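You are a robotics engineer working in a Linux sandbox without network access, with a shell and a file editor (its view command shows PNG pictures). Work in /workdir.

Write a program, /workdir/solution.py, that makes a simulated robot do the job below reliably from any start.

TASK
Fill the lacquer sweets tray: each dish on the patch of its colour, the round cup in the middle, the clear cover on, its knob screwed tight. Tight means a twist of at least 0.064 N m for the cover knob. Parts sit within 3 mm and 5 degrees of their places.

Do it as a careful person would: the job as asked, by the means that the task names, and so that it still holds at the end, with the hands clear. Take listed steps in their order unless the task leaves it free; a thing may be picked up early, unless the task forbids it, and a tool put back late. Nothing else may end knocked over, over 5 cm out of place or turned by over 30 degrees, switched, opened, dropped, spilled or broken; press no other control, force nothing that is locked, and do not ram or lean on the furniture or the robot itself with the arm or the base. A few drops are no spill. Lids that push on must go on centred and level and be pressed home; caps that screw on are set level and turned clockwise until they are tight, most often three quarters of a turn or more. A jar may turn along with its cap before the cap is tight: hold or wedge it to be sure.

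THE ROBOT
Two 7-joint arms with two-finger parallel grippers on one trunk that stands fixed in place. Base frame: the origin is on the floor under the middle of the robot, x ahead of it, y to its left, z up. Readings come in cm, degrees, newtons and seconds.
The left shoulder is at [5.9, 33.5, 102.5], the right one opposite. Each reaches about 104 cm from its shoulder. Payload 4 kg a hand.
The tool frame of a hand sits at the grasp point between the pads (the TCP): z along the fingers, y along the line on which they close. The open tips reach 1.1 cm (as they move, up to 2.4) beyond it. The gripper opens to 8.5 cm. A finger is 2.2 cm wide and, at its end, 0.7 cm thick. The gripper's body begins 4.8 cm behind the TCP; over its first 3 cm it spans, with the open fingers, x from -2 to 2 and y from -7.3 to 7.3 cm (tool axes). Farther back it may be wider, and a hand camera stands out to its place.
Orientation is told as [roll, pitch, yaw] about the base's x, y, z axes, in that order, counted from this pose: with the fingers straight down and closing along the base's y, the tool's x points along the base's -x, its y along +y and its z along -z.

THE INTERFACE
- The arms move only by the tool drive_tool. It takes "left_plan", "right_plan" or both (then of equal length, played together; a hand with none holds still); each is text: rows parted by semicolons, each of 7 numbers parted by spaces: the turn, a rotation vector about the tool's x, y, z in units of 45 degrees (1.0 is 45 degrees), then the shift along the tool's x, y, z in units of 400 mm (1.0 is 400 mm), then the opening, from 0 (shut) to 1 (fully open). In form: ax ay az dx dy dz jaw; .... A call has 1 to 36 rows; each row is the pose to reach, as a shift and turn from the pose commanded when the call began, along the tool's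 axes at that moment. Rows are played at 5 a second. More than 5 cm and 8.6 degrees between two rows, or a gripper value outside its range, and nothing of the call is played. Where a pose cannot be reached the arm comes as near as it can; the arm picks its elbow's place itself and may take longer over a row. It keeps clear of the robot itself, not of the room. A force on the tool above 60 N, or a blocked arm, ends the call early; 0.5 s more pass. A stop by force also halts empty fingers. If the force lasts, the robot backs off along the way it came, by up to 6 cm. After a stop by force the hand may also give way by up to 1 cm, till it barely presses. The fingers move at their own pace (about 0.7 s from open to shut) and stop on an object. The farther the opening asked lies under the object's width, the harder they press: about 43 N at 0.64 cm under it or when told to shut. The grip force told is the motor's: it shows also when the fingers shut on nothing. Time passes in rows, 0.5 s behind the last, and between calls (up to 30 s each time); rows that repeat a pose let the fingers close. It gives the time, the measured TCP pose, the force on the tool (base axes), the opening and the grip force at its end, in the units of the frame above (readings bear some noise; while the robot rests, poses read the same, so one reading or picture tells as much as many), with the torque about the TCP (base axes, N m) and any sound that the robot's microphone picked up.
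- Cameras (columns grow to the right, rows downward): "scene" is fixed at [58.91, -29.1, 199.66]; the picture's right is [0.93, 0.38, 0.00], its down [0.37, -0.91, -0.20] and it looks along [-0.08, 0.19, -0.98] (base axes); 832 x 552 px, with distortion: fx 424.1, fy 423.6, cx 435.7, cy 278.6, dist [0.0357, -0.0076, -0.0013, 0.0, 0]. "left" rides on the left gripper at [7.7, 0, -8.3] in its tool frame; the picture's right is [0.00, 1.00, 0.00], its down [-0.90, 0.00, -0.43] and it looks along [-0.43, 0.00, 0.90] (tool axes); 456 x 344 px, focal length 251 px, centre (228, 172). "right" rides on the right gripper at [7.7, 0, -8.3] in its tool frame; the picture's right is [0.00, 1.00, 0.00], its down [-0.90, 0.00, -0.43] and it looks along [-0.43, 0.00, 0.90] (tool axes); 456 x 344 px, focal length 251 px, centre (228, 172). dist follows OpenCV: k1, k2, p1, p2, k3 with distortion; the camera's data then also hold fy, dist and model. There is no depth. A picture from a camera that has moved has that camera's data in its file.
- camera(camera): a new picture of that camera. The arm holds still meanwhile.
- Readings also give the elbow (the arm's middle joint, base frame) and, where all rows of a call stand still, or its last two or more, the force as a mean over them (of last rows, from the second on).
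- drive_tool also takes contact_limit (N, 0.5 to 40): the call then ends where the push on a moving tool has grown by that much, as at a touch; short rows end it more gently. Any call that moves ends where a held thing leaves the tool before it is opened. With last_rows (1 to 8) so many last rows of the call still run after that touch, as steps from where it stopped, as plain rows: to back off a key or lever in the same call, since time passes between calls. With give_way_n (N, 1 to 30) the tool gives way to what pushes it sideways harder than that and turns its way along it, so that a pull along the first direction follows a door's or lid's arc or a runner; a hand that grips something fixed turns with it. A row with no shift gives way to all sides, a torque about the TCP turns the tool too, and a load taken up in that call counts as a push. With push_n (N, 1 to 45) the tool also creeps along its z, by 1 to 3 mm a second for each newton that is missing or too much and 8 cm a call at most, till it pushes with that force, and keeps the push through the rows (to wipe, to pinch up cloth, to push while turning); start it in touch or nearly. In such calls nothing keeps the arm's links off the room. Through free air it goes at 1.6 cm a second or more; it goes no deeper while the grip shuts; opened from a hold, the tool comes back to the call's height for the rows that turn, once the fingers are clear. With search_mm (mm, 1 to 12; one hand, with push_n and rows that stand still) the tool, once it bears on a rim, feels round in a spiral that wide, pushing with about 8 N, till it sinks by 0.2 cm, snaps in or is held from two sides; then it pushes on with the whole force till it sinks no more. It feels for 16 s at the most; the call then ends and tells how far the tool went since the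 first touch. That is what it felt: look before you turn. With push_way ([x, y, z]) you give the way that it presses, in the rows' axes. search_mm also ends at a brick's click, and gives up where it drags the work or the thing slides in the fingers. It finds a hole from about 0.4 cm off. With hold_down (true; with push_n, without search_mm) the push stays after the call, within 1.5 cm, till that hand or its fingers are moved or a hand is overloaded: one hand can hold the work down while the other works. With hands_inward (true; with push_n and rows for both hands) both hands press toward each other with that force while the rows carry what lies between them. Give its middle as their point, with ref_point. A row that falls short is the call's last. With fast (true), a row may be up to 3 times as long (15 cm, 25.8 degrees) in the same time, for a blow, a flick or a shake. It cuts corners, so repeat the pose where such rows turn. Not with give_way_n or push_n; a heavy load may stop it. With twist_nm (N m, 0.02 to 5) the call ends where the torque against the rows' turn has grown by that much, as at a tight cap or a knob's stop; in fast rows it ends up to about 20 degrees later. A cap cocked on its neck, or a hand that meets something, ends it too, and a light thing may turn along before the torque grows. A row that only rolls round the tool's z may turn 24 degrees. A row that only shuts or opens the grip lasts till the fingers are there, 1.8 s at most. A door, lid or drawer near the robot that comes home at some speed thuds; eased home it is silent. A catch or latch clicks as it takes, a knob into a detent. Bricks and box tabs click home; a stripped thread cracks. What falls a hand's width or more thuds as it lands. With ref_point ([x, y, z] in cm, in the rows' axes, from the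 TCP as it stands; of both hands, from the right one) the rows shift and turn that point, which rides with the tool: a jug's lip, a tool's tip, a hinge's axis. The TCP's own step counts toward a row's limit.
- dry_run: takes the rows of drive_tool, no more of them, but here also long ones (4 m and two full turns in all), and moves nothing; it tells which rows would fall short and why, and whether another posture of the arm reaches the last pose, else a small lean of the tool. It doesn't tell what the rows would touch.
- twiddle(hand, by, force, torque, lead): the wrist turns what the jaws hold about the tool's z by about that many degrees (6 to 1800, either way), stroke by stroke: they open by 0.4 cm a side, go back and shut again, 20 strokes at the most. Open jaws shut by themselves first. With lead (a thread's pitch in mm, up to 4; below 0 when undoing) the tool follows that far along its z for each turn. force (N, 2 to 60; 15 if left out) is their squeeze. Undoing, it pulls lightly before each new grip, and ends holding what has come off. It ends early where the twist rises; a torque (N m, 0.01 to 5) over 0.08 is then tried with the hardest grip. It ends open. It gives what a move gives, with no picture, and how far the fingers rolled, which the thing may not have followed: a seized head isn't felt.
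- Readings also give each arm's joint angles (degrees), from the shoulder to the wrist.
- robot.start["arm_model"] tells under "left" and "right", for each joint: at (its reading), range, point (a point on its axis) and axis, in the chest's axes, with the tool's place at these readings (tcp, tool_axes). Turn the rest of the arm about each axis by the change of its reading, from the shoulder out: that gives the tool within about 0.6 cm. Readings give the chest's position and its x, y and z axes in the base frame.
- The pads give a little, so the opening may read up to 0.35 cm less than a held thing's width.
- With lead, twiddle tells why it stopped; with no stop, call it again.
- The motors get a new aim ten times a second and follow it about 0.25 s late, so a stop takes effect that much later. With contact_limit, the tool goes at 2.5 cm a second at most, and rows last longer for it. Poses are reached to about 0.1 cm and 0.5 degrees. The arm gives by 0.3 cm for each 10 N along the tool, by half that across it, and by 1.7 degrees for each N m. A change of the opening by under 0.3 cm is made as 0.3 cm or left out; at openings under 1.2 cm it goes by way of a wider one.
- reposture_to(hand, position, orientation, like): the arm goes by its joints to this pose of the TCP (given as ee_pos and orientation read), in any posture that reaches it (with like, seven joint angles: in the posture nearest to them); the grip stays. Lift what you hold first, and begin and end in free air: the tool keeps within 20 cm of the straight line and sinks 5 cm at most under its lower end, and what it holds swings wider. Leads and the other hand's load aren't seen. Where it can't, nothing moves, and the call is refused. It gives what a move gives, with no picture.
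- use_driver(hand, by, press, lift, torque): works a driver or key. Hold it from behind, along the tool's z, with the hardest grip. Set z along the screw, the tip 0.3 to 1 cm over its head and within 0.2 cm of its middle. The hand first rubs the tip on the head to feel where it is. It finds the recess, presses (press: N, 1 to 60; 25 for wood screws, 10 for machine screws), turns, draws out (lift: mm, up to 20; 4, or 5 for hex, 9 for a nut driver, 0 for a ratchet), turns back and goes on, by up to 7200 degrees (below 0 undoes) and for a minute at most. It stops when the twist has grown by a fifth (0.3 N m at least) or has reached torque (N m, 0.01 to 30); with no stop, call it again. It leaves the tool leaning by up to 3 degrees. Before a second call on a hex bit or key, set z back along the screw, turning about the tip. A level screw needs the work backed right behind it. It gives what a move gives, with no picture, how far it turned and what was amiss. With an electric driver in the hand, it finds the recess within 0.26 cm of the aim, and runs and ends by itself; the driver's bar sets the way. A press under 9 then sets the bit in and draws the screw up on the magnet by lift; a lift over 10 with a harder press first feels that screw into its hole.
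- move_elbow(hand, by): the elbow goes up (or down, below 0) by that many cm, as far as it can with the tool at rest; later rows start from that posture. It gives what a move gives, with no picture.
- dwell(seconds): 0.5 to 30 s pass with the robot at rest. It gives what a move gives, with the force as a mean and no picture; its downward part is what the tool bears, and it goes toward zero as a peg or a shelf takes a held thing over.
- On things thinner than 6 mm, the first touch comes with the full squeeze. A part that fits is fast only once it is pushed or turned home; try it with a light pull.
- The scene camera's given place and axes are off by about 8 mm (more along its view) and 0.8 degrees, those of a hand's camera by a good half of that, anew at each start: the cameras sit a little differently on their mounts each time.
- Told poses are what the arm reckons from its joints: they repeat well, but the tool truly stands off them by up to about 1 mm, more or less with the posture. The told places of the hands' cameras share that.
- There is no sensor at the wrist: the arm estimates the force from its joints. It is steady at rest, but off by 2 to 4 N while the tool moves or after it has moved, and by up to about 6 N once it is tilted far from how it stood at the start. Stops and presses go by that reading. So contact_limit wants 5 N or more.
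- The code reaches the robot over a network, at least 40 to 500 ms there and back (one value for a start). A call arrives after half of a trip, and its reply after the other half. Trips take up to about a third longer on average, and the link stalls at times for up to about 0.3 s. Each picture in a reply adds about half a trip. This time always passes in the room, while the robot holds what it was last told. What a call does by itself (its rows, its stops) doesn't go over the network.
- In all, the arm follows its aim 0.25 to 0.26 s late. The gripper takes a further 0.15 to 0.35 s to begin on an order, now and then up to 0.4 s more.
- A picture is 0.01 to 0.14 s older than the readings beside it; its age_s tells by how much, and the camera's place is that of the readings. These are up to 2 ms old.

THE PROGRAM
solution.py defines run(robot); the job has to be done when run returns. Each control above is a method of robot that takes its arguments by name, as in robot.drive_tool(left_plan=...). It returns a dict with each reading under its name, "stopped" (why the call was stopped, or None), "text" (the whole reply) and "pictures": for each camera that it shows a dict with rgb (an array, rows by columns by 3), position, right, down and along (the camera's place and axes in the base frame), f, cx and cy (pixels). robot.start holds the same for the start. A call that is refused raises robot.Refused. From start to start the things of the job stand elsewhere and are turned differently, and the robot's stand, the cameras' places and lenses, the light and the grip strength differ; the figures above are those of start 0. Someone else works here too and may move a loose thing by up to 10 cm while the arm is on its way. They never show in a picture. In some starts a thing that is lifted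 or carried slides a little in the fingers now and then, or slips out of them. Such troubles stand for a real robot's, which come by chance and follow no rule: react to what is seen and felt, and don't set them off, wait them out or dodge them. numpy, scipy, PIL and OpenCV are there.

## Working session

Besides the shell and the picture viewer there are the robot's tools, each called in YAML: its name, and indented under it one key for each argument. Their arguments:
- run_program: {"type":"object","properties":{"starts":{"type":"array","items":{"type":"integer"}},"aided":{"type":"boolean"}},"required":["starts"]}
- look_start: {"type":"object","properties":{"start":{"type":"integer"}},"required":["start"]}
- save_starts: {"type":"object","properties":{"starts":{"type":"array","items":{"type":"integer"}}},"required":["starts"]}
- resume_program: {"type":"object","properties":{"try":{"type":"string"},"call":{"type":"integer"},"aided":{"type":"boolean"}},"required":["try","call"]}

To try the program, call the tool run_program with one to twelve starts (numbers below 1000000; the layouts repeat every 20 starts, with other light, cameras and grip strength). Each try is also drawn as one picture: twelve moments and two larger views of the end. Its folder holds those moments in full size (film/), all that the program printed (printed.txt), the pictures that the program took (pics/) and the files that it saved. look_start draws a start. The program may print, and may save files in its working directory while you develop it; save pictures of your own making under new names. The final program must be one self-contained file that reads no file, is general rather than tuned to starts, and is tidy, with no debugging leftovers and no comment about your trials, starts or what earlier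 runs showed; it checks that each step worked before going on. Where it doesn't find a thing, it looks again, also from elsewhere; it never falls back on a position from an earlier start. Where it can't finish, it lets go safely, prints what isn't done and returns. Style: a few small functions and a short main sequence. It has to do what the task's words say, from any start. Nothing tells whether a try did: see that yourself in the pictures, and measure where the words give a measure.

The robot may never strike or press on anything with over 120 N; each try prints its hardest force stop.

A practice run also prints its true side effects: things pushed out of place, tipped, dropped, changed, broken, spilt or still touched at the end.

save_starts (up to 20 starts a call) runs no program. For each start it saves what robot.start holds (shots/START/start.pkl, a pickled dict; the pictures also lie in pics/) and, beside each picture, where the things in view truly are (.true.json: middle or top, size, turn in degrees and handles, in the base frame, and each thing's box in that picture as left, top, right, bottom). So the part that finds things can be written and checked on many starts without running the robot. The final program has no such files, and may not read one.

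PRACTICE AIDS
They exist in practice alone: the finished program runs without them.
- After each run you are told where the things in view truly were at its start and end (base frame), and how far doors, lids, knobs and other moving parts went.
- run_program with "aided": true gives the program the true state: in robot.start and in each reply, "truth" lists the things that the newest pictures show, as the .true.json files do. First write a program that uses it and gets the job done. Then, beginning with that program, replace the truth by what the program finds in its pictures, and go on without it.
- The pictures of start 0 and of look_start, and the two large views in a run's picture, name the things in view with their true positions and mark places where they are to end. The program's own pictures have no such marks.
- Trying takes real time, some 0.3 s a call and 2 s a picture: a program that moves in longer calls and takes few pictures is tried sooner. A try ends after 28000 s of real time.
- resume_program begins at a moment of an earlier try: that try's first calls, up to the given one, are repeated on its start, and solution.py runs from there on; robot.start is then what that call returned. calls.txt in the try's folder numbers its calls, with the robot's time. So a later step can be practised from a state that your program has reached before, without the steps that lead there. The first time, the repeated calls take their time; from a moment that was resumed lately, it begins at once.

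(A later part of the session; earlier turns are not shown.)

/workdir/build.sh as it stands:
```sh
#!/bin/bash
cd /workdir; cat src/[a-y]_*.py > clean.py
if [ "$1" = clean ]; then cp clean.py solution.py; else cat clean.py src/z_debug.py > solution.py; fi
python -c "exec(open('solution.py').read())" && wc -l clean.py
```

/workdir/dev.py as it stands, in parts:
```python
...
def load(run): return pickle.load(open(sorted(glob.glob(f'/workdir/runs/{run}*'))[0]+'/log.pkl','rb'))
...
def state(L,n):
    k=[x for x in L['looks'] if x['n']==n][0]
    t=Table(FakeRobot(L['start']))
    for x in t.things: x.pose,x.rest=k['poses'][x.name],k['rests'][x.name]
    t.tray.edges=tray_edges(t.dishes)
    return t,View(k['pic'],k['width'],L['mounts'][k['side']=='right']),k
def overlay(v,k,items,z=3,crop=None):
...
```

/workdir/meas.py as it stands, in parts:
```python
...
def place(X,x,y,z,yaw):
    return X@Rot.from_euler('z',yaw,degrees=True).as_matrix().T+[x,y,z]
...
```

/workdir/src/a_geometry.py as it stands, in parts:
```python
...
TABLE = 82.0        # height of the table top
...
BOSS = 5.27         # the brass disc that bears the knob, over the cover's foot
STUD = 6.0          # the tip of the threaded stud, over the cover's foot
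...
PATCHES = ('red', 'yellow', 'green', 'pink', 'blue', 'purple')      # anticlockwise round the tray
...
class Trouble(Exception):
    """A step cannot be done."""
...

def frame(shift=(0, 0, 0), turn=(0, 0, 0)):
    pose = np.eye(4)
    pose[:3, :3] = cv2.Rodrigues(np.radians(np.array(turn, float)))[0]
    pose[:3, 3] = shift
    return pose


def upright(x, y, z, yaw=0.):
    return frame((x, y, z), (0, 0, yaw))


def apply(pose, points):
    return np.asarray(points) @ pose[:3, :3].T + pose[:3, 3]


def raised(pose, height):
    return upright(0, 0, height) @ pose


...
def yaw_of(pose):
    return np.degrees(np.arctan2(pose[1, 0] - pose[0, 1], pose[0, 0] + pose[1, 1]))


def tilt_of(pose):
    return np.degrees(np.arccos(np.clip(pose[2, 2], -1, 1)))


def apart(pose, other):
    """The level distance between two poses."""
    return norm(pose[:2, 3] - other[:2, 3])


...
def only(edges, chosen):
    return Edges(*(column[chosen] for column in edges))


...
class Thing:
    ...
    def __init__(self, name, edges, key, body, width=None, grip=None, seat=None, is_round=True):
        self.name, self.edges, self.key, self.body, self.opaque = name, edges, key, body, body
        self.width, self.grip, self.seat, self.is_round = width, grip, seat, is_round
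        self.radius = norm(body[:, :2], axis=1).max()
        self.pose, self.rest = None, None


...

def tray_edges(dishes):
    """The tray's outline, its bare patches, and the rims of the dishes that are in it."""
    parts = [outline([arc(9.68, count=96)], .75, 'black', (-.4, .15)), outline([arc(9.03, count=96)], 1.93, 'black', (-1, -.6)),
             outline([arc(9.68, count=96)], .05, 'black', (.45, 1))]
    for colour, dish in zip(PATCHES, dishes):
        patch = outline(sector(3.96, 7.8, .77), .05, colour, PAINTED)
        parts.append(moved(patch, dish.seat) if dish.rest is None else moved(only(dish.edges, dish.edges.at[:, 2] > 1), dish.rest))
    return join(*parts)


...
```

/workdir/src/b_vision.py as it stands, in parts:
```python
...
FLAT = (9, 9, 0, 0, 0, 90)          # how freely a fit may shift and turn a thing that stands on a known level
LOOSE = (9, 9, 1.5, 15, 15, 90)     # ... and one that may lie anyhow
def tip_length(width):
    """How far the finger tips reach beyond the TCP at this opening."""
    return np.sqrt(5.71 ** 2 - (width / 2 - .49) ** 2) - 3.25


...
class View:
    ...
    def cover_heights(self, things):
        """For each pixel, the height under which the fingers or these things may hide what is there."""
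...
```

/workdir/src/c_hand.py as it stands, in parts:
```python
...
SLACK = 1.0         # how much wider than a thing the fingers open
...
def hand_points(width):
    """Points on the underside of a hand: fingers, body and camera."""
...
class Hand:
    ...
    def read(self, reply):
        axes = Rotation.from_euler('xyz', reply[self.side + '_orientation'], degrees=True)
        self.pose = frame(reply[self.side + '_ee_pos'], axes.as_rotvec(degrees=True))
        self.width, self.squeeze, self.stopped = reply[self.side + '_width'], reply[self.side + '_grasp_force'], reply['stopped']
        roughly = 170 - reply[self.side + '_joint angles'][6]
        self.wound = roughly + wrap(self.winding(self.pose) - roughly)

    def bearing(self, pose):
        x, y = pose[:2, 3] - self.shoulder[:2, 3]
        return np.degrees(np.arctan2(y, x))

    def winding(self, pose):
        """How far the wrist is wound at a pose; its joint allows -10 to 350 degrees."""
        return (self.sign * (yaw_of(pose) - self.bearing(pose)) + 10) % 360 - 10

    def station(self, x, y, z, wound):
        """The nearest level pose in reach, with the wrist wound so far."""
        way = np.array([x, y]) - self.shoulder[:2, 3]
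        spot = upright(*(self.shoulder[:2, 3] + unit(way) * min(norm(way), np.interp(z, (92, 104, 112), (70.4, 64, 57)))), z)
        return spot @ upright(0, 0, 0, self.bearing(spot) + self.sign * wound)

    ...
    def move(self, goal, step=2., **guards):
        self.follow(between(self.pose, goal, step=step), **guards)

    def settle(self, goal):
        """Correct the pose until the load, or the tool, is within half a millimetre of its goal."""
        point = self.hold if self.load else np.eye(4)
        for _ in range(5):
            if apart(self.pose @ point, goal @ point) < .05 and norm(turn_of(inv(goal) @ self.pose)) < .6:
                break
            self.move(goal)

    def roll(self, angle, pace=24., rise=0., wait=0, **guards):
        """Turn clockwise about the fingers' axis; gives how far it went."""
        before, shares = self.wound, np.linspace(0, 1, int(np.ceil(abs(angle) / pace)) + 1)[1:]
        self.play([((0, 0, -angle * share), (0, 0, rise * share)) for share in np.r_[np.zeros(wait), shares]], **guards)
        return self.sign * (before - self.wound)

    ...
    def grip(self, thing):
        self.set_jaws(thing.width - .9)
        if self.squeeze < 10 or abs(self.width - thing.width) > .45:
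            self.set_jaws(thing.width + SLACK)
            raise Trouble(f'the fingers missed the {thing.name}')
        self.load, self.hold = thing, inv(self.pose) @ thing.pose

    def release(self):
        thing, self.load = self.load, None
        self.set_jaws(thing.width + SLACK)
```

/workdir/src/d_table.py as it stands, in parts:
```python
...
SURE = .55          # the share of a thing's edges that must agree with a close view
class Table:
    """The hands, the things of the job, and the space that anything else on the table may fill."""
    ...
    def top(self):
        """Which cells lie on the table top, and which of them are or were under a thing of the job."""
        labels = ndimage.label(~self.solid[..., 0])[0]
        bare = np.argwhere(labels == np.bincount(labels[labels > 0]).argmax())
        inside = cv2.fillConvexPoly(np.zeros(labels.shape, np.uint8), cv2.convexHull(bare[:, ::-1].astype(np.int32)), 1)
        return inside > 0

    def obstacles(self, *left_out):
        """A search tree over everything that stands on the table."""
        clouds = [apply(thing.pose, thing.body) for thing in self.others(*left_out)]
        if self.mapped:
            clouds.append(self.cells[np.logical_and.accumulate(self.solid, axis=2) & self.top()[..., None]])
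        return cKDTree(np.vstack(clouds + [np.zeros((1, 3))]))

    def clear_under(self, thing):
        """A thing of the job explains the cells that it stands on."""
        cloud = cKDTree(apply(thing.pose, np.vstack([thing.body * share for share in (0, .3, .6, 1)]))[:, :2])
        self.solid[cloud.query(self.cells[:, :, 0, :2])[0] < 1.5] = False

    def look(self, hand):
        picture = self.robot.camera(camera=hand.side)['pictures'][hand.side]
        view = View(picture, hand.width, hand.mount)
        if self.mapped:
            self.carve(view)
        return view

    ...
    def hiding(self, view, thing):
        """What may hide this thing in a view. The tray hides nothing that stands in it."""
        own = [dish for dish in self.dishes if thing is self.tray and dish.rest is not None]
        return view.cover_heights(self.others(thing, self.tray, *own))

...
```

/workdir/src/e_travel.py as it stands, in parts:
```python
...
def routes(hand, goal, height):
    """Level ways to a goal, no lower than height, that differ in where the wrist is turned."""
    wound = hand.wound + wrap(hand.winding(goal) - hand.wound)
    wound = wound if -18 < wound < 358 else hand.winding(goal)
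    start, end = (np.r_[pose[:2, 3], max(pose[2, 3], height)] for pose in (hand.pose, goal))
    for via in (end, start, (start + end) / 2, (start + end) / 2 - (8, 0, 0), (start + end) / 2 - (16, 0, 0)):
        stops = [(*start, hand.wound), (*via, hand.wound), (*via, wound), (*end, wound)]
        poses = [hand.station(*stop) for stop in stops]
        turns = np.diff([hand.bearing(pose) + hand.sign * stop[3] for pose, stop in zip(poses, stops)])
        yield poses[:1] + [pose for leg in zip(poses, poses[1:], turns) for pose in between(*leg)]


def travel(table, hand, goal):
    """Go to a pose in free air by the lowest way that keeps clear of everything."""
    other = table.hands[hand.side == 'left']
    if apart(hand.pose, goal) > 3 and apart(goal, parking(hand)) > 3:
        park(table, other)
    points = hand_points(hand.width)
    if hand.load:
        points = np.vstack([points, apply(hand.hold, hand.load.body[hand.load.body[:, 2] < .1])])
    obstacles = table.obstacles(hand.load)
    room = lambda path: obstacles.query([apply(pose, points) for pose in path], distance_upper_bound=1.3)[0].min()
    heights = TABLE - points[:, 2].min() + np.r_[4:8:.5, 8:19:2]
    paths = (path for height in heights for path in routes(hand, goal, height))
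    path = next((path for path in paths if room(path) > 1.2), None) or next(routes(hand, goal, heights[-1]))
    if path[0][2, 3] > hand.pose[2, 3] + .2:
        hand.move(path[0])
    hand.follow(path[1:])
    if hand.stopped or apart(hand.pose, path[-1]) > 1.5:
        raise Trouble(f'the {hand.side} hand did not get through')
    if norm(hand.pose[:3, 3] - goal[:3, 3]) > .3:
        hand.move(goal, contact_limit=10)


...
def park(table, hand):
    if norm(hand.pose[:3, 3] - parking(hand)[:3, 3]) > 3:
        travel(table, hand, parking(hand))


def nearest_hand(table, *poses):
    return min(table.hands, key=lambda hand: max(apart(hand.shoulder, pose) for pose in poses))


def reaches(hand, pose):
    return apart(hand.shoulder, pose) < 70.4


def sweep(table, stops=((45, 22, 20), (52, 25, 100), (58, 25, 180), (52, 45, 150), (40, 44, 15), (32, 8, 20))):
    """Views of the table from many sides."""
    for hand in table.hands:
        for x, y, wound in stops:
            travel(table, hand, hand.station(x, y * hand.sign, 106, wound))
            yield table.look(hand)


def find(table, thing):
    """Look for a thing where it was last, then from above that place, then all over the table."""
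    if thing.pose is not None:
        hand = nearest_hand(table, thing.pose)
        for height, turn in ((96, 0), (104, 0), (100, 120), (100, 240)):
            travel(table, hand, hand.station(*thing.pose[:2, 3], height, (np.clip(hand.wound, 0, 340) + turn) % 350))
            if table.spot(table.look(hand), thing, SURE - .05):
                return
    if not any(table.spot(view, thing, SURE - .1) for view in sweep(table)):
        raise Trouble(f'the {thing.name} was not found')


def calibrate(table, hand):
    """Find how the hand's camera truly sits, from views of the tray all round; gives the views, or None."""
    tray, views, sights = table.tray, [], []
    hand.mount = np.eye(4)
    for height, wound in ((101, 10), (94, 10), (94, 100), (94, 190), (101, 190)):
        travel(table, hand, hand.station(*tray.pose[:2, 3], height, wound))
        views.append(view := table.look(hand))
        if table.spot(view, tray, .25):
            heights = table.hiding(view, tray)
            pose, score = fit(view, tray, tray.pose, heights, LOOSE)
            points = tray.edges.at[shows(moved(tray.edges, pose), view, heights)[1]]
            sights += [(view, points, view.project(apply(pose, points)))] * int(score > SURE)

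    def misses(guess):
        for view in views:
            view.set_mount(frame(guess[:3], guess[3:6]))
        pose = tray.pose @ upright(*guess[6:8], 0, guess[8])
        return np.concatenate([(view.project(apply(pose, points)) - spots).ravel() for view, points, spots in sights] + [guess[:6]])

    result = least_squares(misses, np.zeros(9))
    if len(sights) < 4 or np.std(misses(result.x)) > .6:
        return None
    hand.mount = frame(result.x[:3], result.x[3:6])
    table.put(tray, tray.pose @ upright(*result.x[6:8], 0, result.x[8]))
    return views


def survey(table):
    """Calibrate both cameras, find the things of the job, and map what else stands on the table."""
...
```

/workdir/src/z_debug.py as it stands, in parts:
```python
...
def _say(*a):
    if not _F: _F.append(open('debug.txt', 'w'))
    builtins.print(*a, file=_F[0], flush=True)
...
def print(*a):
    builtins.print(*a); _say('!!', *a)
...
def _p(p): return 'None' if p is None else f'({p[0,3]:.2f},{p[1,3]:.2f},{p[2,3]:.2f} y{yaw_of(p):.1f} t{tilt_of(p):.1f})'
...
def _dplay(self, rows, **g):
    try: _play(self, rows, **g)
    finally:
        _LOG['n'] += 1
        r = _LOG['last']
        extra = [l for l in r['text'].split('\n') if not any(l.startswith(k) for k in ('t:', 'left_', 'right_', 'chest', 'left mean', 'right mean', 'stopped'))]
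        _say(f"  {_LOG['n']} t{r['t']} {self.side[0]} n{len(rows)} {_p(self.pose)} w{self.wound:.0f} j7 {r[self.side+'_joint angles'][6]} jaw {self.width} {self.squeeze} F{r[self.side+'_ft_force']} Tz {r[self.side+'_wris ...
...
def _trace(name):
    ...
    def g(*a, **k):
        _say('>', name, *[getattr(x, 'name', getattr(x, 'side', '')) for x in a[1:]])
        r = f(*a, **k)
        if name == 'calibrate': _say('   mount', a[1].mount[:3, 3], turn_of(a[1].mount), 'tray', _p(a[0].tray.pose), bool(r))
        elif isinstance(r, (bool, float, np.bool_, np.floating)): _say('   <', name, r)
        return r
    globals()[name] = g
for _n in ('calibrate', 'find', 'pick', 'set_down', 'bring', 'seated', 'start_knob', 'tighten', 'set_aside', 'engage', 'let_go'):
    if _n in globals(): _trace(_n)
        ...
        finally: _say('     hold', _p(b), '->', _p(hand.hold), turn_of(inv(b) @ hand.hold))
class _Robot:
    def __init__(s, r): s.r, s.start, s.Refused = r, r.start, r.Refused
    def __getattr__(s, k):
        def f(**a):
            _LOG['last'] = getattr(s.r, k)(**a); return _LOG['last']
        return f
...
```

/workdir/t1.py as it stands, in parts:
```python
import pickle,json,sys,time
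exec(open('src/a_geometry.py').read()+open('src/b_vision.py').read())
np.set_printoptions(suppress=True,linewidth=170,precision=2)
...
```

View /workdir/v/s.png

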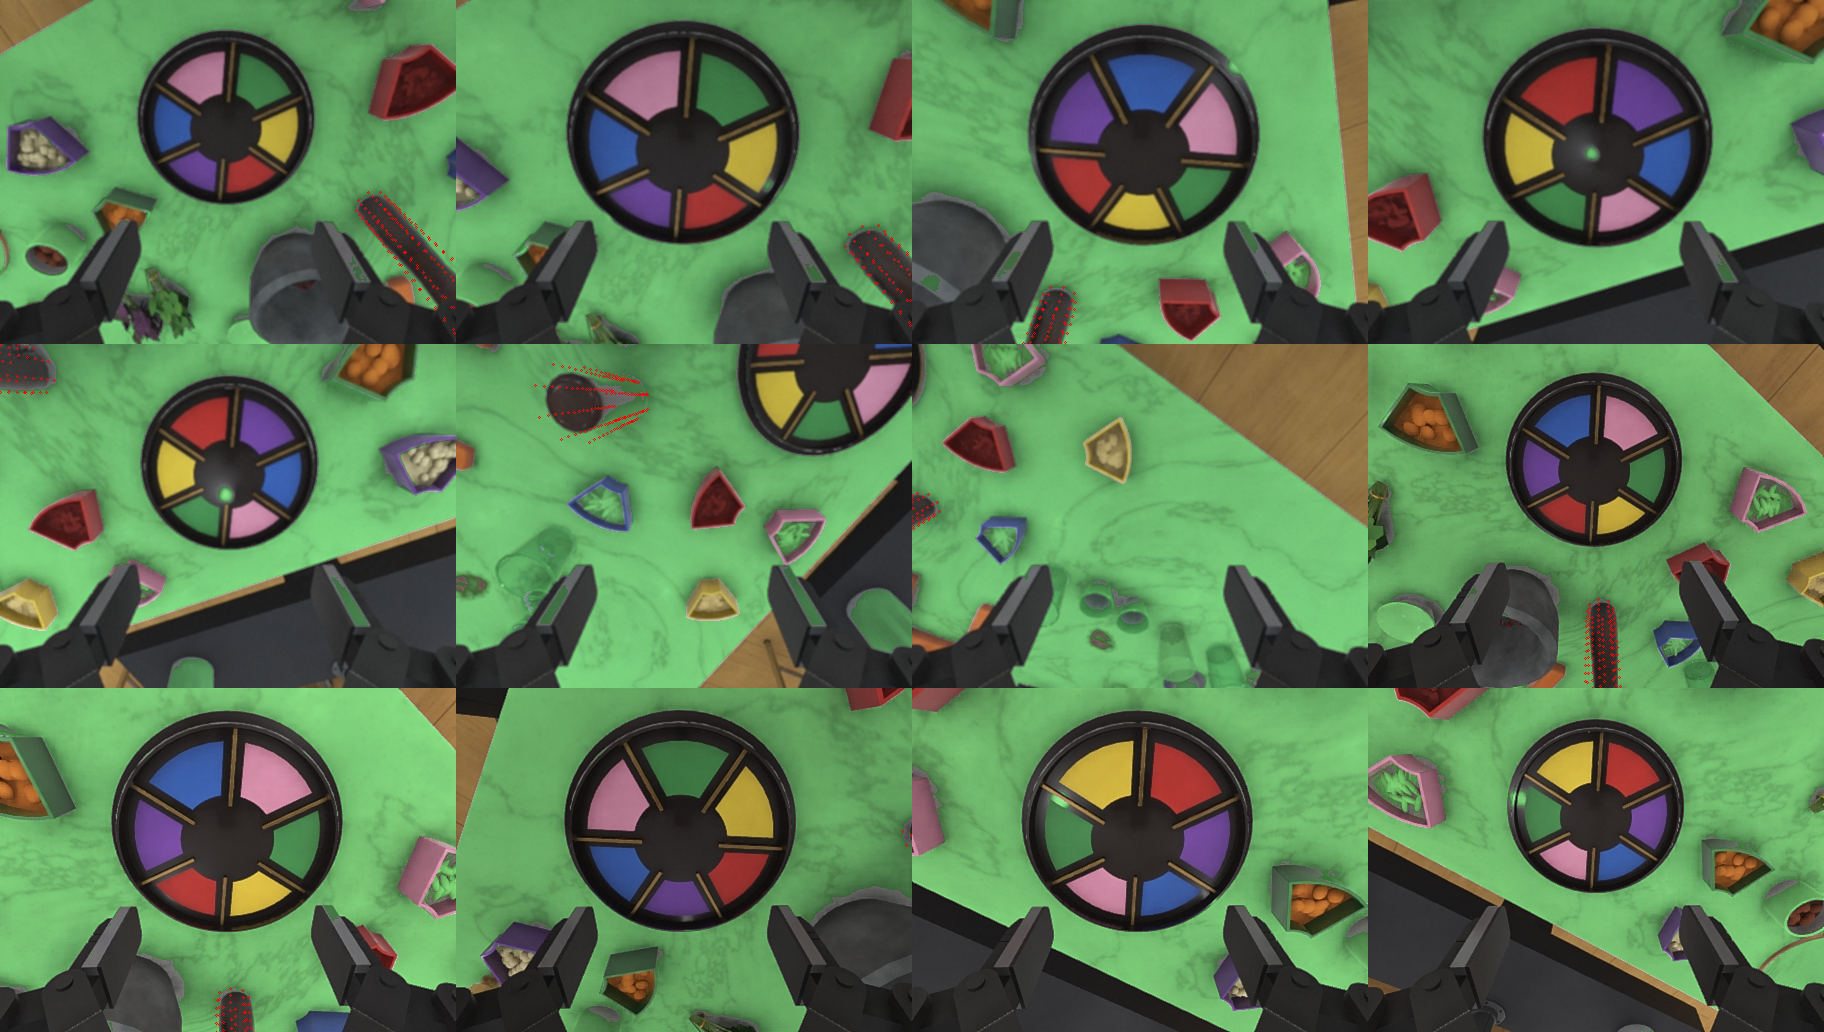

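```bash
cd /workdir; python - <<'E'
s=open('src/c_hand.py').read()
s=s.replace('''its joint allows -10 to 350 degrees."""
        return (self.sign * (yaw_of(pose) - self.bearing(pose)) + 10) % 360 - 10''','''its joint allows 0 to 360 degrees."""
        return self.sign * (yaw_of(pose) - self.bearing(pose)) % 360''')
s=s.replace('''        self.load, self.hold = thing, inv(self.pose) @ thing.pose
''','''        self.load, self.hold = thing, inv(self.pose) @ thing.pose
''')
s=s.replace('''    def roll(self''','''    def rise(self, height):
        self.move(self.pose @ upright(0, 0, height))

    def roll(self''')
s=s.replace("def roll(self, angle, pace=24., rise=0., wait=0, **guards):","def roll(self, angle, pace=24., wait=0, **guards):").replace("(0, 0, rise * share)","(0, 0, 0)")
open('src/c_hand.py','w').write(s)
s=open('src/d_table.py').read()
s=s.replace('''        """Which cells lie on the table top, and which of them are or were under a thing of the job."""''','''        """Which cells lie on the table top."""''')
s=s.replace('''            clouds.append(self.cells[np.logical_and.accumulate(self.solid, axis=2) & self.top()[..., None]])''',
'''            standing = np.logical_and.accumulate(self.solid, axis=2) & ndimage.binary_erosion(self.top(), iterations=2)[..., None]
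            clouds.append(self.cells[ndimage.binary_dilation(standing, np.ones((3, 3, 1)))])''')
s=s.replace("for share in (0, .3, .6, 1)","for share in np.linspace(0, 1, 8)")
open('src/d_table.py','w').write(s)
s=open('src/e_travel.py').read()
s=s.replace("wound = wound if -18 < wound < 358 else","wound = wound if -3 < wound < 363 else")
s=s.replace("points = hand_points(hand.width)","points = hand_points(max(hand.width, hand.opening))")
s=s.replace("(np.clip(hand.wound, 0, 340) + turn) % 350))","10 + (np.clip(hand.wound - 10, 0, 339) + turn) % 340))")
open('src/e_travel.py','w').write(s)
s=open('src/a_geometry.py').read()
s=s.replace("self.radius = norm(body[:, :2], axis=1).max()","self.radius, self.height = norm(body[:, :2], axis=1).max(), body[:, 2].max()")
s=s.replace('''def tray_edges(dishes):''','''def add_knob(cover, knob):
    """From now on the knob is the cover's handle."""
    cover.opaque = knob.body + (0, 0, BOSS + .2)
    cover.edges, cover.body = only(cover.edges, cover.edges.at[:, 2] < 1), np.vstack([cover.body, cover.opaque])
    cover.height = cover.body[:, 2].max()


def tray_edges(dishes):''')
open('src/a_geometry.py','w').write(s)
E
cat > src/f_job.py <<'E'


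# ---------------------------------------------------------------- picking and placing

def best_grip(table, hand, thing, goal):
    """The grip, in the thing's frame, that leaves the hand most room and keeps the wrist off its limits."""
    obstacles, points = table.obstacles(thing), hand_points(thing.width + SLACK)

    def cost(grip):
        windings = [hand.winding(pose @ grip) for pose in ([thing.pose] if thing.is_round else [thing.pose, goal])]
        crowding = np.exp(-1.5 * obstacles.query(apply(thing.pose @ grip, points))[0]).sum()
        return crowding + .3 * sum(abs(wound - 180) > 170 for wound in windings) + abs(windings[0] - hand.wound) / 5000

    turns = range(0, 360, 15) if thing.is_round else (90, 270)
    return min((upright(0, 0, thing.grip + tip_length(thing.width), turn) for turn in turns), key=cost)


def reach_for(table, hand, thing, goal=None):
    """Bring the open fingers round a thing, after a last look from just above it."""
    hand.opening, over = thing.width + SLACK, upright(0, 0, thing.height - thing.grip + 1.5)
    for _ in range(5):
        grip, expected = best_grip(table, hand, thing, goal), thing.pose
        travel(table, hand, expected @ over @ grip)
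        if not table.spot(table.look(hand), thing):
            find(table, thing)
        elif norm(apply(expected, thing.body) - apply(thing.pose, thing.body), axis=1).max() < .8:
            hand.settle(thing.pose @ over @ grip)
            hand.move(thing.pose @ grip, step=.3, contact_limit=7)
            if (inv(thing.pose @ grip) @ hand.pose)[2, 3] < .3:
                return
            hand.rise(over[2, 3])
    raise Trouble(f'the fingers did not get round the {thing.name}')


def pick(table, hand, thing, goal=None):
    reach_for(table, hand, thing, goal)
    hand.grip(thing)
    thing.rest = None
    hand.rise(1.5)


def look_in_hand(table, hand):
    """Take a view and measure in it how the load sits in the fingers."""
    view, thing = table.look(hand), hand.load
    heights = view.cover_heights([])
    for reach in (.5, 1.2):
        pose, score = fit(view, thing, thing.pose, heights, LOOSE, reach)
        if score > SURE:
            thing.pose, hand.hold = pose, inv(hand.pose) @ pose
            break
    return view


def carry_over(table, hand, goal, height, wound=None):
    """Carry the load to a height over its goal. A round load may arrive turned any way."""
    pose = raised(goal, height) @ inv(hand.hold)
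    if hand.load.is_round:
        pose = hand.station(*pose[:3, 3], wound or np.clip(hand.wound, 20, 340))
    travel(table, hand, pose)


def lower(hand, goal, pause=.6):
    """Line the load up over its goal and lower it till it bears; gives how far above the goal it stopped."""
    if hand.load.is_round:
        goal = goal @ upright(0, 0, 0, yaw_of(inv(goal) @ hand.load.pose))
    for height, step in ((pause, .25), (-.5, .1)):
        hand.settle(raised(goal, hand.load.pose[2, 3] - goal[2, 3]) @ inv(hand.hold))
        hand.move(raised(goal, height) @ inv(hand.hold), step, contact_limit=6)
        if hand.stopped:
            break
    return hand.load.pose[2, 3] - goal[2, 3]


def let_go(hand):
    hand.release()
    hand.rise(5)


def set_aside(table, hand, *others):
    """Stand the load on the nearest free spot of the table that these hands reach too."""
    cells, thing = table.cells[:, :, 1], hand.load
    room = np.minimum(table.obstacles(thing).query(cells)[0], ndimage.distance_transform_edt(table.top())) - thing.radius
    merit = np.minimum(room, 4) - .03 * norm(cells - hand.pose[:3, 3], axis=2)
    for each in (hand, *others):
        merit -= np.maximum(norm(cells[..., :2] - each.shoulder[:2, 3], axis=2) - 67, 0) * 9
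    spot = upright(*cells.reshape(-1, 3)[merit.argmax(), :2], TABLE, yaw_of(thing.pose))
    carry_over(table, hand, spot, 4)
    look_in_hand(table, hand)
    lower(hand, spot)
    let_go(hand)


def into_tray(table, hand):
    """Set the load on its seat; the height at which it bears tells whether it is in."""
    thing, tray = hand.load, table.tray
    for _ in range(5):
        expected = tray.pose
        carry_over(table, hand, tray.pose @ thing.seat, 4)
        if not table.spot(look_in_hand(table, hand), tray, SURE - .1):
            find(table, tray)
        elif apart(expected, tray.pose) < 1:
            if lower(hand, tray.pose @ thing.seat, 1.5 if thing is table.cover else .6) < .2:
                return let_go(hand)
            hand.rise(2)
    raise Trouble(f'the {thing.name} does not go down on its seat')


def review(table, thing):
    """Look whether a thing sits on its seat, and note that."""
    find(table, thing, with_tray=True)
    off = inv(table.tray.pose @ thing.seat) @ thing.pose
    good = norm(off[:3, 3]) < .27 and tilt_of(off) < 2.5 and (thing.is_round or abs(yaw_of(off)) < 4)
    thing.rest = thing.seat @ off if good else None
    table.tray.edges = tray_edges(table.dishes)
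    return good


def bring(table, thing):
    """Take a thing to its seat, by way of a free spot if neither hand reaches both ends."""
    goal = table.tray.pose @ thing.seat
    hand = nearest_hand(table, thing.pose, goal)
    if not (reaches(hand, thing.pose) and reaches(hand, goal)):
        first, hand = nearest_hand(table, thing.pose), nearest_hand(table, goal)
        pick(table, first, thing, thing.pose)
        set_aside(table, first, hand)
    pick(table, hand, thing, goal)
    into_tray(table, hand)
    if not review(table, thing):
        raise Trouble(f'the {thing.name} is off its seat')


# ---------------------------------------------------------------- the knob

def turn_knob(hand, angle, pace, push):
    """Turn the knob clockwise under a push that holds the cover still; gives the angle at which it resisted, or None."""
    turned = hand.roll(angle, pace, wait=3, push_n=push, twist_nm=.2)
    return turned if hand.stopped else None


def regrip(hand, cover):
    """Wind the wrist back, by whole flutes of the knob, and take it anew."""
    axis = upright(*hand.pose[:2, 3], cover.pose[2, 3] + cover.grip + tip_length(cover.width))
    if hand.load:
        hand.release()
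    hand.roll(-30 * round(max((180 - hand.wound) * hand.sign + 150, 15) / 30))
    hand.move(axis @ upright(0, 0, 0, yaw_of(hand.pose)))
    hand.grip(cover)


def start_knob(table, knob):
    """Screw the knob part of the way on, so that the cover can be lifted by it."""
    cover = table.cover
    hand = nearest_hand(table, knob.pose, cover.pose)
    pick(table, hand, knob)
    for _ in range(5):
        expected = cover.pose
        carry_over(table, hand, cover.pose, STUD + 1.5, 180 + 155 * hand.sign)
        if not table.spot(look_in_hand(table, hand), cover):
            find(table, cover)
        elif apart(expected, cover.pose) < 1:
            lower(hand, raised(cover.pose, STUD - .18))
            turn_knob(hand, 300, 10, 8)
            down = hand.pose
            hand.rise(1.7)
            view = table.look(hand)
            pose, score = fit(view, cover, raised(cover.pose, .6), table.hiding(view, cover), LOOSE, .9)
            if score > SURE - .1 and pose[2, 3] > cover.pose[2, 3] + .6:
                break
    else:
        raise Trouble('the knob does not take the thread')
    hand.move(raised(down, -.3), .15, contact_limit=6)
    table.things.remove(knob)
    add_knob(cover, knob)
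    for _ in range(3):
        regrip(hand, cover)
        turn_knob(hand, 300, 20, 8)
    let_go(hand)


def tighten(table, cover):
    """Turn the knob till it has twice resisted at the same place."""
    hand, stops = nearest_hand(table, cover.pose), 0
    reach_for(table, hand, cover)
    for stroke in range(12):
        regrip(hand, cover)
        turned = turn_knob(hand, *((60, 2) if stops else (300, 10)), push=14 if stroke < 5 else 24)
        stops = 0 if turned is None else stops + 1 if turned < 20 else 1
        if stops == 2:
            break
    let_go(hand)
    if stops < 2 or not review(table, cover):
        raise Trouble('the knob is not tight')


# ---------------------------------------------------------------- the job

def make_safe(table):
    """Put down whatever is held and lift the hands clear."""
    for hand in table.hands:
        if hand.load:
            set_aside(table, hand)
        elif hand.pose[2, 3] < TABLE + 12:
            hand.rise(5)


def attempt(table, step, thing):
    """Do a step, and after any trouble look for the thing and begin the step anew."""
    for tries_left in range(4, -1, -1):
        try:
            if thing.pose is None or tries_left < 4:
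                find(table, thing)
            return step(table, thing)
        except Trouble as trouble:
            print(f'{trouble}; {tries_left} more tries')
            make_safe(table)
    raise Trouble(f'gave up on the {thing.name}')


def run(robot):
    table = Table(robot)
    try:
        survey(table)
        for name in ('purple', 'green', 'red', 'pink', 'blue', 'yellow'):
            attempt(table, bring, table.dishes[PATCHES.index(name)])
        attempt(table, bring, table.cup)
        attempt(table, start_knob, table.knob)
        attempt(table, bring, table.cover)
        attempt(table, tighten, table.cover)
    except (Trouble, robot.Refused) as trouble:
        print('Not done:', trouble)
    for hand in table.hands:
        park(table, hand)
E
python - <<'E'
s=open('/workdir/src/e_travel.py').read()
a=s.index('def find('); b=s.index('def calibrate(')
s=s[:a]+'''def find(table, thing, with_tray=False):
    """Look for a thing from above the place where it was last, then all over the table."""
    def shows_in(view, enough):
        return (not with_tray or table.spot(view, table.tray, enough - .1)) and table.spot(view, thing, enough)

    if thing.pose is not None:
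        hand = min(table.hands, key=lambda hand: apart(hand.pose, thing.pose) + 99 * (not reaches(hand, thing.pose)) - 50 * bool(hand.load))
        for height, turn in ((thing.pose[2, 3] + thing.height + 8, 0), (104, 0), (100, 120), (100, 240)):
            travel(table, hand, hand.station(*thing.pose[:2, 3], height, 5 + (np.clip(hand.wound - 5, 0, 349) + turn) % 350))
            if shows_in(table.look(hand), SURE - .05):
                return
    if not any(shows_in(view, SURE - .1) for view in sweep(table)):
        raise Trouble(f'the {thing.name} was not found')


'''+s[b:]
open('/workdir/src/e_travel.py','w').write(s)
s=open('/workdir/src/z_debug.py').read()
s=s.replace("'set_down', 'bring', 'seated', 'start_knob', 'tighten', 'set_aside', 'engage', 'let_go'","'into_tray', 'bring', 'review', 'start_knob', 'tighten', 'set_aside', 'lower', 'let_go', 'turn_knob', 'make_safe'")
s=s.replace("for x in a[1:]])","for x in a])")
s=s.replace("if not any(l.startswith(k) for k in ('t:',","if not any(l.startswith(k) for k in ('left joints', 'right joints', 't:',")
s=s.replace("""        elif isinstance(r,""","""        elif name == 'review': o = inv(a[0].tray.pose @ a[1].seat) @ a[1].pose; _say('   < review', a[1].name, r, _p(o))
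        elif isinstance(r,""")
s=s.replace("""class _Robot:""","""_fit = fit
def fit(view, thing, *a, **k):
    r = _fit(view, thing, *a, **k)
    import sys
    if sys._getframe(1).f_code.co_name not in ('refit', '<listcomp>'): _say(f'     fit {thing.name} {_p(r[0])} {r[1]:.2f}')
    return r
class _Robot:""")
open('/workdir/src/z_debug.py','w').write(s)
E
./build.sh
```

```text
907 clean.py
```

run_program:
  starts: [1]
  aided: true

```text
start 1: the program ran to its end; ended at 1267 s after 730 calls; force stops 0; side effects: none; picture: runs/012_start1/film.png
truly, at the start (base frame, cm): lacquer sweets tray middle [46.0, 6.8, 83.0], turned -88.0 degrees; red sweets dish middle [48.4, 25.6, 83.5], turned -85.0 degrees; yellow sweets dish middle [40.8, 39.7, 83.5], turned 34.0 degrees; green sweets dish middle [50.5, -9.5, 83.5], turned -73.0 degrees; pink sweets dish middle [37.8, 24.5, 83.5], turned 91.0 degrees; blue sweets dish middle [60.7, 32.0, 83.5], turned 0.0 degrees; purple sweets dish middle [39.4, -12.5, 83.5], turned -105.0 degrees; round sweets cup middle [51.6, -20.2, 84.2], turned 159.0 degrees; clear tray cover middle [44.3, -36.8, 85.0], turned 10.0 degrees; cover knob middle [37.8, -20.8, 83.5], turned -152.0 degrees; pestle middle [63.0, 20.0, 90.0], turned -90.0 degrees; mint bunch middle [67.3, -12.0, 83.6], turned -90.0 degrees; perilla bunch middle [67.3, -18.5, 83.6], turned -90.0 degrees; sponge middle [65.0, -33.0, 83.6]; stone mortar middle [68.0, 8.0, 86.3], turned -90.0 degrees; juice glass middle [65.0, 42.0, 86.0], turned -82.0 degrees
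truly, at the end (base frame, cm): lacquer sweets tray middle [45.9, 6.9, 83.0], turned -89.0 degrees; red sweets dish middle [51.6, 7.0, 84.3], turned -89.0 degrees; yellow sweets dish middle [48.7, 11.9, 84.3], turned -29.0 degrees; green sweets dish middle [43.0, 11.8, 84.3], turned 31.0 degrees; pink sweets dish middle [40.3, 6.7, 84.3], turned 91.0 degrees; blue sweets dish middle [43.1, 2.0, 84.3], turned 151.0 degrees; purple sweets dish middle [48.9, 2.0, 84.3], turned -150.0 degrees; round sweets cup middle [46.0, 7.0, 85.0], turned -175.0 degrees; clear tray cover middle [45.9, 6.9, 85.8], turned 60.0 degrees; cover knob middle [45.9, 6.9, 89.8], turned 126.0 degrees; lime middle [63.0, -42.0, 84.0], turned -80.0 degrees; juice glass middle [65.0, 42.0, 86.0], turned -82.0 degrees; tea cup middle [63.0, 50.0, 84.1], turned -86.0 degrees; tea cup middle [63.0, 57.0, 84.1], turned -98.0 degrees; sponge middle [65.0, -33.0, 83.6]; pestle middle [63.0, 20.0, 90.0], turned -90.0 degrees
truly, parts that move: citrus press ram slides from 0 (shut) to 70 (open) mm: 0 at the start, 0 to 0 on the way, 0 at the end
the yellow dish does not go down on its seat; 4 more tries
the yellow dish slipped out of the fingers; 3 more tries
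the yellow dish does not go down on its seat; 2 more tries
the cover was not found; 4 more tries
the cover was not found; 3 more tries
the cover was not found; 2 more tries
the cover was not found; 1 more tries
the cover was not found; 0 more tries
Not done: gave up on the cover
```

```bash
cd /workdir; f=runs/012_start1/debug.txt; n=$(grep -n "> bring" $f | head -1 | cut -d: -f1); sed -n "$n,+62p" $f | cut -c1-190; grep -n "review\|lower\|!!" $f | grep "<\|!!" | cut -c1-120
```

```text
> bring  purple dish
> pick  right purple dish 
  34 t80.3 r n20 (39.25,-12.99,88.33 y-21.0 t0.4) w53 j7 122.8 jaw 6.65 0.0 F[0.9, -2.0, -0.8] Tz 0.1   
  35 t83.2 r n12 (39.19,-12.97,88.32 y-103.7 t0.3) w135 j7 52.8 jaw 6.65 0.0 F[0.3, -1.9, 1.4] Tz 0.01   
  36 LOOK right
     search purple dish (39.40,-12.38,82.00 y-13.5 t0.0) 0.99
  37 t84.1 r n1 (39.44,-12.39,88.53 y-103.6 t0.3) w136 j7 52.2 jaw 6.65 0.0 F[-1.3, -2.8, -1.2] Tz 0.25   
  38 t86.6 r n10 (39.44,-12.39,85.47 y-103.2 t0.2) w135 j7 53.5 jaw 6.65 0.0 F[0.4, -2.6, 0.6] Tz 0.1 {'contact_limit': 7}  
  39 t88.0 r n1 (39.46,-12.39,85.49 y-103.1 t0.2) w135 j7 53.5 jaw 5.71 33.3 F[0.2, -2.5, 1.9] Tz 0.09   
  40 t88.7 r n1 (39.38,-12.42,87.02 y-103.1 t0.2) w135 j7 52.9 jaw 5.71 32.9 F[-1.6, -2.1, -3.3] Tz 0.1   
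> into_tray  right
  41 t89.7 r n2 (39.36,-12.43,89.54 y-103.1 t0.4) w135 j7 51.8 jaw 5.71 32.9 F[0.0, -0.9, -3.3] Tz 0.09   
  42 t93.3 r n15 (49.29,2.07,90.17 y-146.7 t0.2) w186 j7 6.0 jaw 5.68 32.9 F[-1.7, 1.0, -0.5] Tz 0.09   
  43 LOOK right
     fit purple dish (49.07,2.06,86.53 y-56.8 t1.5) 0.82
     hold (0.01,-0.07,-3.49 y89.6 t0.2) -> (0.19,-0.09,-3.64 y89.9 t1.3) [-0.84  0.75  0.25]
     search tray (45.92,6.72,82.00 y3.1 t0.0) 0.94
> lower right  
  44 t94.1 r n1 (49.20,1.90,90.19 y-146.7 t1.3) w186 j7 5.1 jaw 5.68 32.8 F[-0.5, 0.4, -1.3] Tz 0.1   
  45 t94.9 r n1 (49.21,1.92,90.17 y-146.7 t1.3) w186 j7 5.1 jaw 5.68 32.6 F[1.4, -0.2, -1.3] Tz 0.08   
  46 t95.7 r n1 (49.14,1.99,90.16 y-146.7 t1.4) w186 j7 5.4 jaw 5.68 32.7 F[0.9, -0.6, -0.8] Tz 0.08   
  47 t96.4 r n1 (49.11,2.03,90.15 y-147.2 t1.6) w187 j7 4.5 jaw 5.68 32.8 F[-0.7, 0.4, -0.8] Tz 0.03   
  48 t97.2 r n1 (49.17,1.90,90.22 y-146.7 t1.4) w186 j7 5.5 jaw 5.68 32.1 F[-0.4, -1.5, -1.5] Tz 0.08   
  49 t100.3 r n13 (49.16,1.95,86.99 y-146.7 t1.3) w186 j7 6.4 jaw 5.68 32.5 F[-1.4, -1.8, 0.0] Tz 0.21 {'contact_limit': 6}  
  50 t103.2 r n11 (49.19,1.98,86.38 y-146.6 t1.1) w186 j7 6.8 jaw 5.68 32.6 F[0.5, -1.1, 0.7] Tz 0.14 {'contact_limit': 6} stopped in row 11 (right hand): the force on the tool changed by as
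   < lower -0.06122166401762286
> let_go right
  51 t104.3 r n1 (49.19,1.99,86.39 y-146.6 t1.1) w186 j7 6.8 jaw 6.72 0.1 F[-1.2, -1.1, -0.9] Tz 0.08   
  52 t105.5 r n3 (49.17,1.97,91.42 y-146.6 t1.2) w186 j7 5.4 jaw 6.72 0.2 F[-0.6, -1.5, -2.2] Tz 0.01   
> review  purple dish
> find  purple dish
  53 t106.6 r n3 (48.96,1.93,93.68 y-146.7 t0.4) w186 j7 5.0 jaw 6.72 0.1 F[1.8, -0.9, -1.7] Tz 0.15   
  54 LOOK right
     search tray (45.84,6.93,82.00 y2.8 t0.0) 0.94
     search purple dish (48.86,2.28,82.80 y-57.4 t0.0) 0.92
   < review purple dish True (-0.19,0.02,0.00 y-0.2 t0.0)
> bring  green dish
> pick  right green dish 
  55 t110.9 r n18 (50.08,-9.56,88.43 y-71.4 t0.4) w100 j7 82.7 jaw 6.72 0.0 F[0.5, -1.3, 0.2] Tz 0.07   
  56 LOOK right
     search green dish (50.49,-9.35,82.00 y18.9 t0.0) 0.99
  57 t111.8 r n1 (50.54,-9.28,88.51 y-70.9 t0.2) w99 j7 83.1 jaw 6.72 0.0 F[-0.7, -2.6, -0.6] Tz 0.07   
  58 t112.6 r n1 (50.44,-9.39,88.44 y-71.4 t0.1) w100 j7 82.6 jaw 6.72 0.1 F[0.1, -1.0, -0.2] Tz 0.1   
  59 t113.4 r n1 (50.54,-9.30,88.47 y-70.9 t0.3) w99 j7 83.0 jaw 6.72 0.0 F[1.2, -2.2, -2.8] Tz 0.15   
  60 t114.1 r n1 (50.42,-9.34,88.46 y-70.9 t0.2) w99 j7 83.0 jaw 6.72 0.0 F[0.3, -1.3, -1.6] Tz 0.14   
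  61 t114.9 r n1 (50.59,-9.40,88.48 y-71.5 t0.2) w100 j7 82.7 jaw 6.72 0.0 F[-0.3, -1.6, -1.9] Tz 0.14   
  62 t117.5 r n10 (50.38,-9.35,85.51 y-71.2 t0.4) w100 j7 82.5 jaw 6.72 0.1 F[1.3, -2.0, 0.4] Tz 0.14 {'contact_limit': 7}  
  63 t118.8 r n1 (50.40,-9.35,85.54 y-71.2 t0.4) w100 j7 82.5 jaw 5.68 29.5 F[2.5, -2.4, 0.6] Tz 0.1   
  64 t119.6 r n1 (50.36,-9.37,87.03 y-71.2 t0.5) w100 j7 82.3 jaw 5.68 29.5 F[1.1, -0.8, -3.5] Tz 0.12   
> into_tray  right
  65 t120.5 r n2 (50.44,-9.32,89.57 y-71.2 t0.2) w100 j7 82.1 jaw 5.68 29.1 F[0.5, -1.2, -2.5] Tz 0.12   
  66 t125.1 r n20 (30.52,1.02,89.97 y36.6 t0.5) w18 j7 148.2 jaw 5.68 36.6 F[-1.2, 0.2, -1.3] Tz 0.03   
  67 t127.0 r n7 (42.62,11.63,90.41 y33.0 t0.1) w18 j7 151.0 jaw 5.68 36.3 F[-0.4, -2.9, -1.1] Tz 0.09   
  68 LOOK right
     fit green dish (42.76,11.81,86.76 y123.2 t0.3) 0.84
     hold (0.01,0.10,-3.54 y90.1 t0.4) -> (0.22,0.07,-3.65 y90.2 t0.2) [-0.53  0.17  0.08]
     search tray (46.10,7.12,82.00 y2.7 t0.0) 0.93
> lower right  
  69 t127.9 r n1 (42.89,11.70,90.41 y32.4 t0.1) w18 j7 150.8 jaw 5.68 36.5 F[-0.7, -1.8, -2.5] Tz 0.18   
  70 t128.7 r n1 (42.84,11.84,90.43 y32.4 t0.4) w19 j7 150.9 jaw 5.68 36.8 F[-0.1, -3.4, -2.7] Tz 0.11   
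  71 t129.4 r n1 (42.95,11.79,90.48 y32.8 t0.3) w18 j7 151.0 jaw 5.68 36.5 F[-1.2, -0.8, -1.2] Tz 0.19   
  72 t130.2 r n1 (42.83,11.76,90.26 y32.7 t0.3) w18 j7 150.8 jaw 5.68 36.6 F[0.9, -1.1, -0.4] Tz 0.09   
  73 t133.3 r n13 (42.90,11.82,87.24 y32.4 t0.1) w18 j7 149.8 jaw 5.68 35.6 F[-0.4, 0.8, 2.2] Tz 0.14 {'contact_limit': 6}  
138:   < lower -0.06122166401762286
148:   < review purple dish True (-0.19,0.02,0.00 y-0.2 t0.0)
178:   < lower 0.7677065054761556
199:   < lower 0.262914791473591
211:   < lower -0.0677866665036646
221:   < review green dish True (0.02,0.01,0.00 y-0.2 t0.0)
248:   < lower 0.4448056889759613
260:   < lower -0.07090087627599928
270:   < review red dish True (0.03,-0.03,0.00 y0.4 t0.0)
313:   < lower -0.03923707129962395
323:   < review pink dish True (-0.03,0.07,0.00 y0.0 t0.0)
352:   < lower -0.09688823663691437
362:   < review blue dish True (-0.02,-0.09,0.00 y0.2 t0.0)
426:!! the yellow dish does not go down on its seat; 4 more tries
442:   < lower -0.05412464475386969
464:!! the yellow dish slipped out of the fingers; 3 more tries
528:!! the yellow dish does not go down on its seat; 2 more tries
539:   < lower -0.010412677420532646
567:   < lower -0.023634596082487747
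577:   < review yellow dish True (-0.03,-0.02,0.00 y-0.2 t0.0)
606:   < lower -0.028614618815836934
616:   < review cup True (0.06,0.05,0.00 y23.2 t0.0)
641:   < lower 0.2183101509674401
697:   < lower 0.14865826640888713
768:!! the cover was not found; 4 more tries
967:!! the cover was not found; 3 more tries
1119:!! the cover was not found; 2 more tries
1175:!! the cover was not found; 1 more tries
1231:!! the cover was not found; 0 more tries
1233:!! Not done: gave up on the cover
```

```bash
cd /workdir; head -45 runs/012_start1/calls.txt | tail -12 | cut -c1-200; grep -n "mount" runs/012_start1/debug.txt; python - <<'E'
import pickle
for s in range(20):
    st=pickle.load(open(f'shots/{s}/start.pkl','rb')); print(s,[(round(st['pictures'][c]['f'],1),st['pictures'][c]['cx'],st['pictures'][c]['cy'],'dist' in st['pictures'][c]) for c in ('left','right')],end=' | ')
E
cat > t4.py <<'E'
from dev import *
L=load('012')
ims=[]
for n in (36,43,54,68):
    t,v,k=state(L,n); items=[]
    d=t.dishes[5] if n<60 else t.dishes[2]
    H=t.hiding(v,d); p,s=fit(v,d,d.pose,H,LOOSE if k['load'] else FLAT,.8); items.append((d,p,H)); d.pose=p
    H=t.hiding(v,t.tray); p,s=fit(v,t.tray,t.tray.pose,H); items.append((t.tray,p,H))
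    ims.append(overlay(v,k,items,3,(70,0,400,270)))
cv2.imwrite('v/s.png',np.vstack([np.hstack(ims[:2]),np.hstack(ims[2:])]))
E
python t4.py
```

```text
34 80.3 s drive_tool
35 83.2 s drive_tool
36 83.3 s camera
37 84.1 s drive_tool
38 86.6 s drive_tool
39 88.0 s drive_tool
40 88.7 s drive_tool
41 89.7 s drive_tool
42 93.3 s drive_tool
43 93.3 s camera
44 94.1 s drive_tool
45 94.9 s drive_tool
24:   mount [ 0.12 -0.2  -0.47] [-0.07 -0.21 -0.28] tray (46.15,6.77,82.00 y1.8 t0.0) True
52:   mount [-0.29 -0.17 -0.5 ] [-0.31  1.26 -1.05] tray (46.04,6.83,82.00 y3.1 t0.0) True
0 [(251.1, 228.0, 172.0, False), (251.1, 228.0, 172.0, False)] | 1 [(251.1, 228.0, 172.0, False), (251.1, 228.0, 172.0, False)] | 2 [(251.1, 228.0, 172.0, False), (251.1, 228.0, 172.0, False)] | 3 [(251.1, 228.0, 172.0, False), (251.1, 228.0, 172.0, False)] | 4 [(251.1, 228.0, 172.0, False), (251.1, 228.0, 172.0, False)] | 5 [(251.1, 228.0, 172.0, False), (251.1, 228.0, 172.0, False)] | 6 [(251.1, 228.0, 172.0, False), (251.1, 228.0, 172.0, False)] | 7 [(251.1, 228.0, 172.0, False), (251.1, 228.0, 172.0, False)] | 8 [(251.1, 228.0, 172.0, False), (251.1, 228.0, 172.0, False)] | 9 [(251.1, 228.0, 172.0, False), (251.1, 228.0, 172.0, False)] | 10 [(251.1, 228.0, 172.0, False), (251.1, 228.0, 172.0, False)] | 11 [(251.1, 228.0, 172.0, False), (251.1, 228.0, 172.0, False)] | 12 [(251.1, 228.0, 172.0, False), (251.1, 228.0, 172.0, False)] | 13 [(251.1, 228.0, 172.0, False), (251.1, 228.0, 172.0, False)] | 14 [(251.1, 228.0, 172.0, False), (251.1, 228.0, 172.0, False)] | 15 [(251.1, 228.0, 172.0, False), (251.1, 228.0, 172.0, False)] | 16 [(251.1, 228.0, 172.0, False), (251.1, 228.0, 172.0, False)] | 17 [(251.1, 228.0, 172.0, False), (251.1, 228.0, 172.0, False)] | 18 [(251.1, 228.0, 172.0, False), (251.1, 228.0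, 172.0, False)] | 19 [(251.1, 228.0, 172.0, False), (251.1, 228.0, 172.0, False)] | 
```

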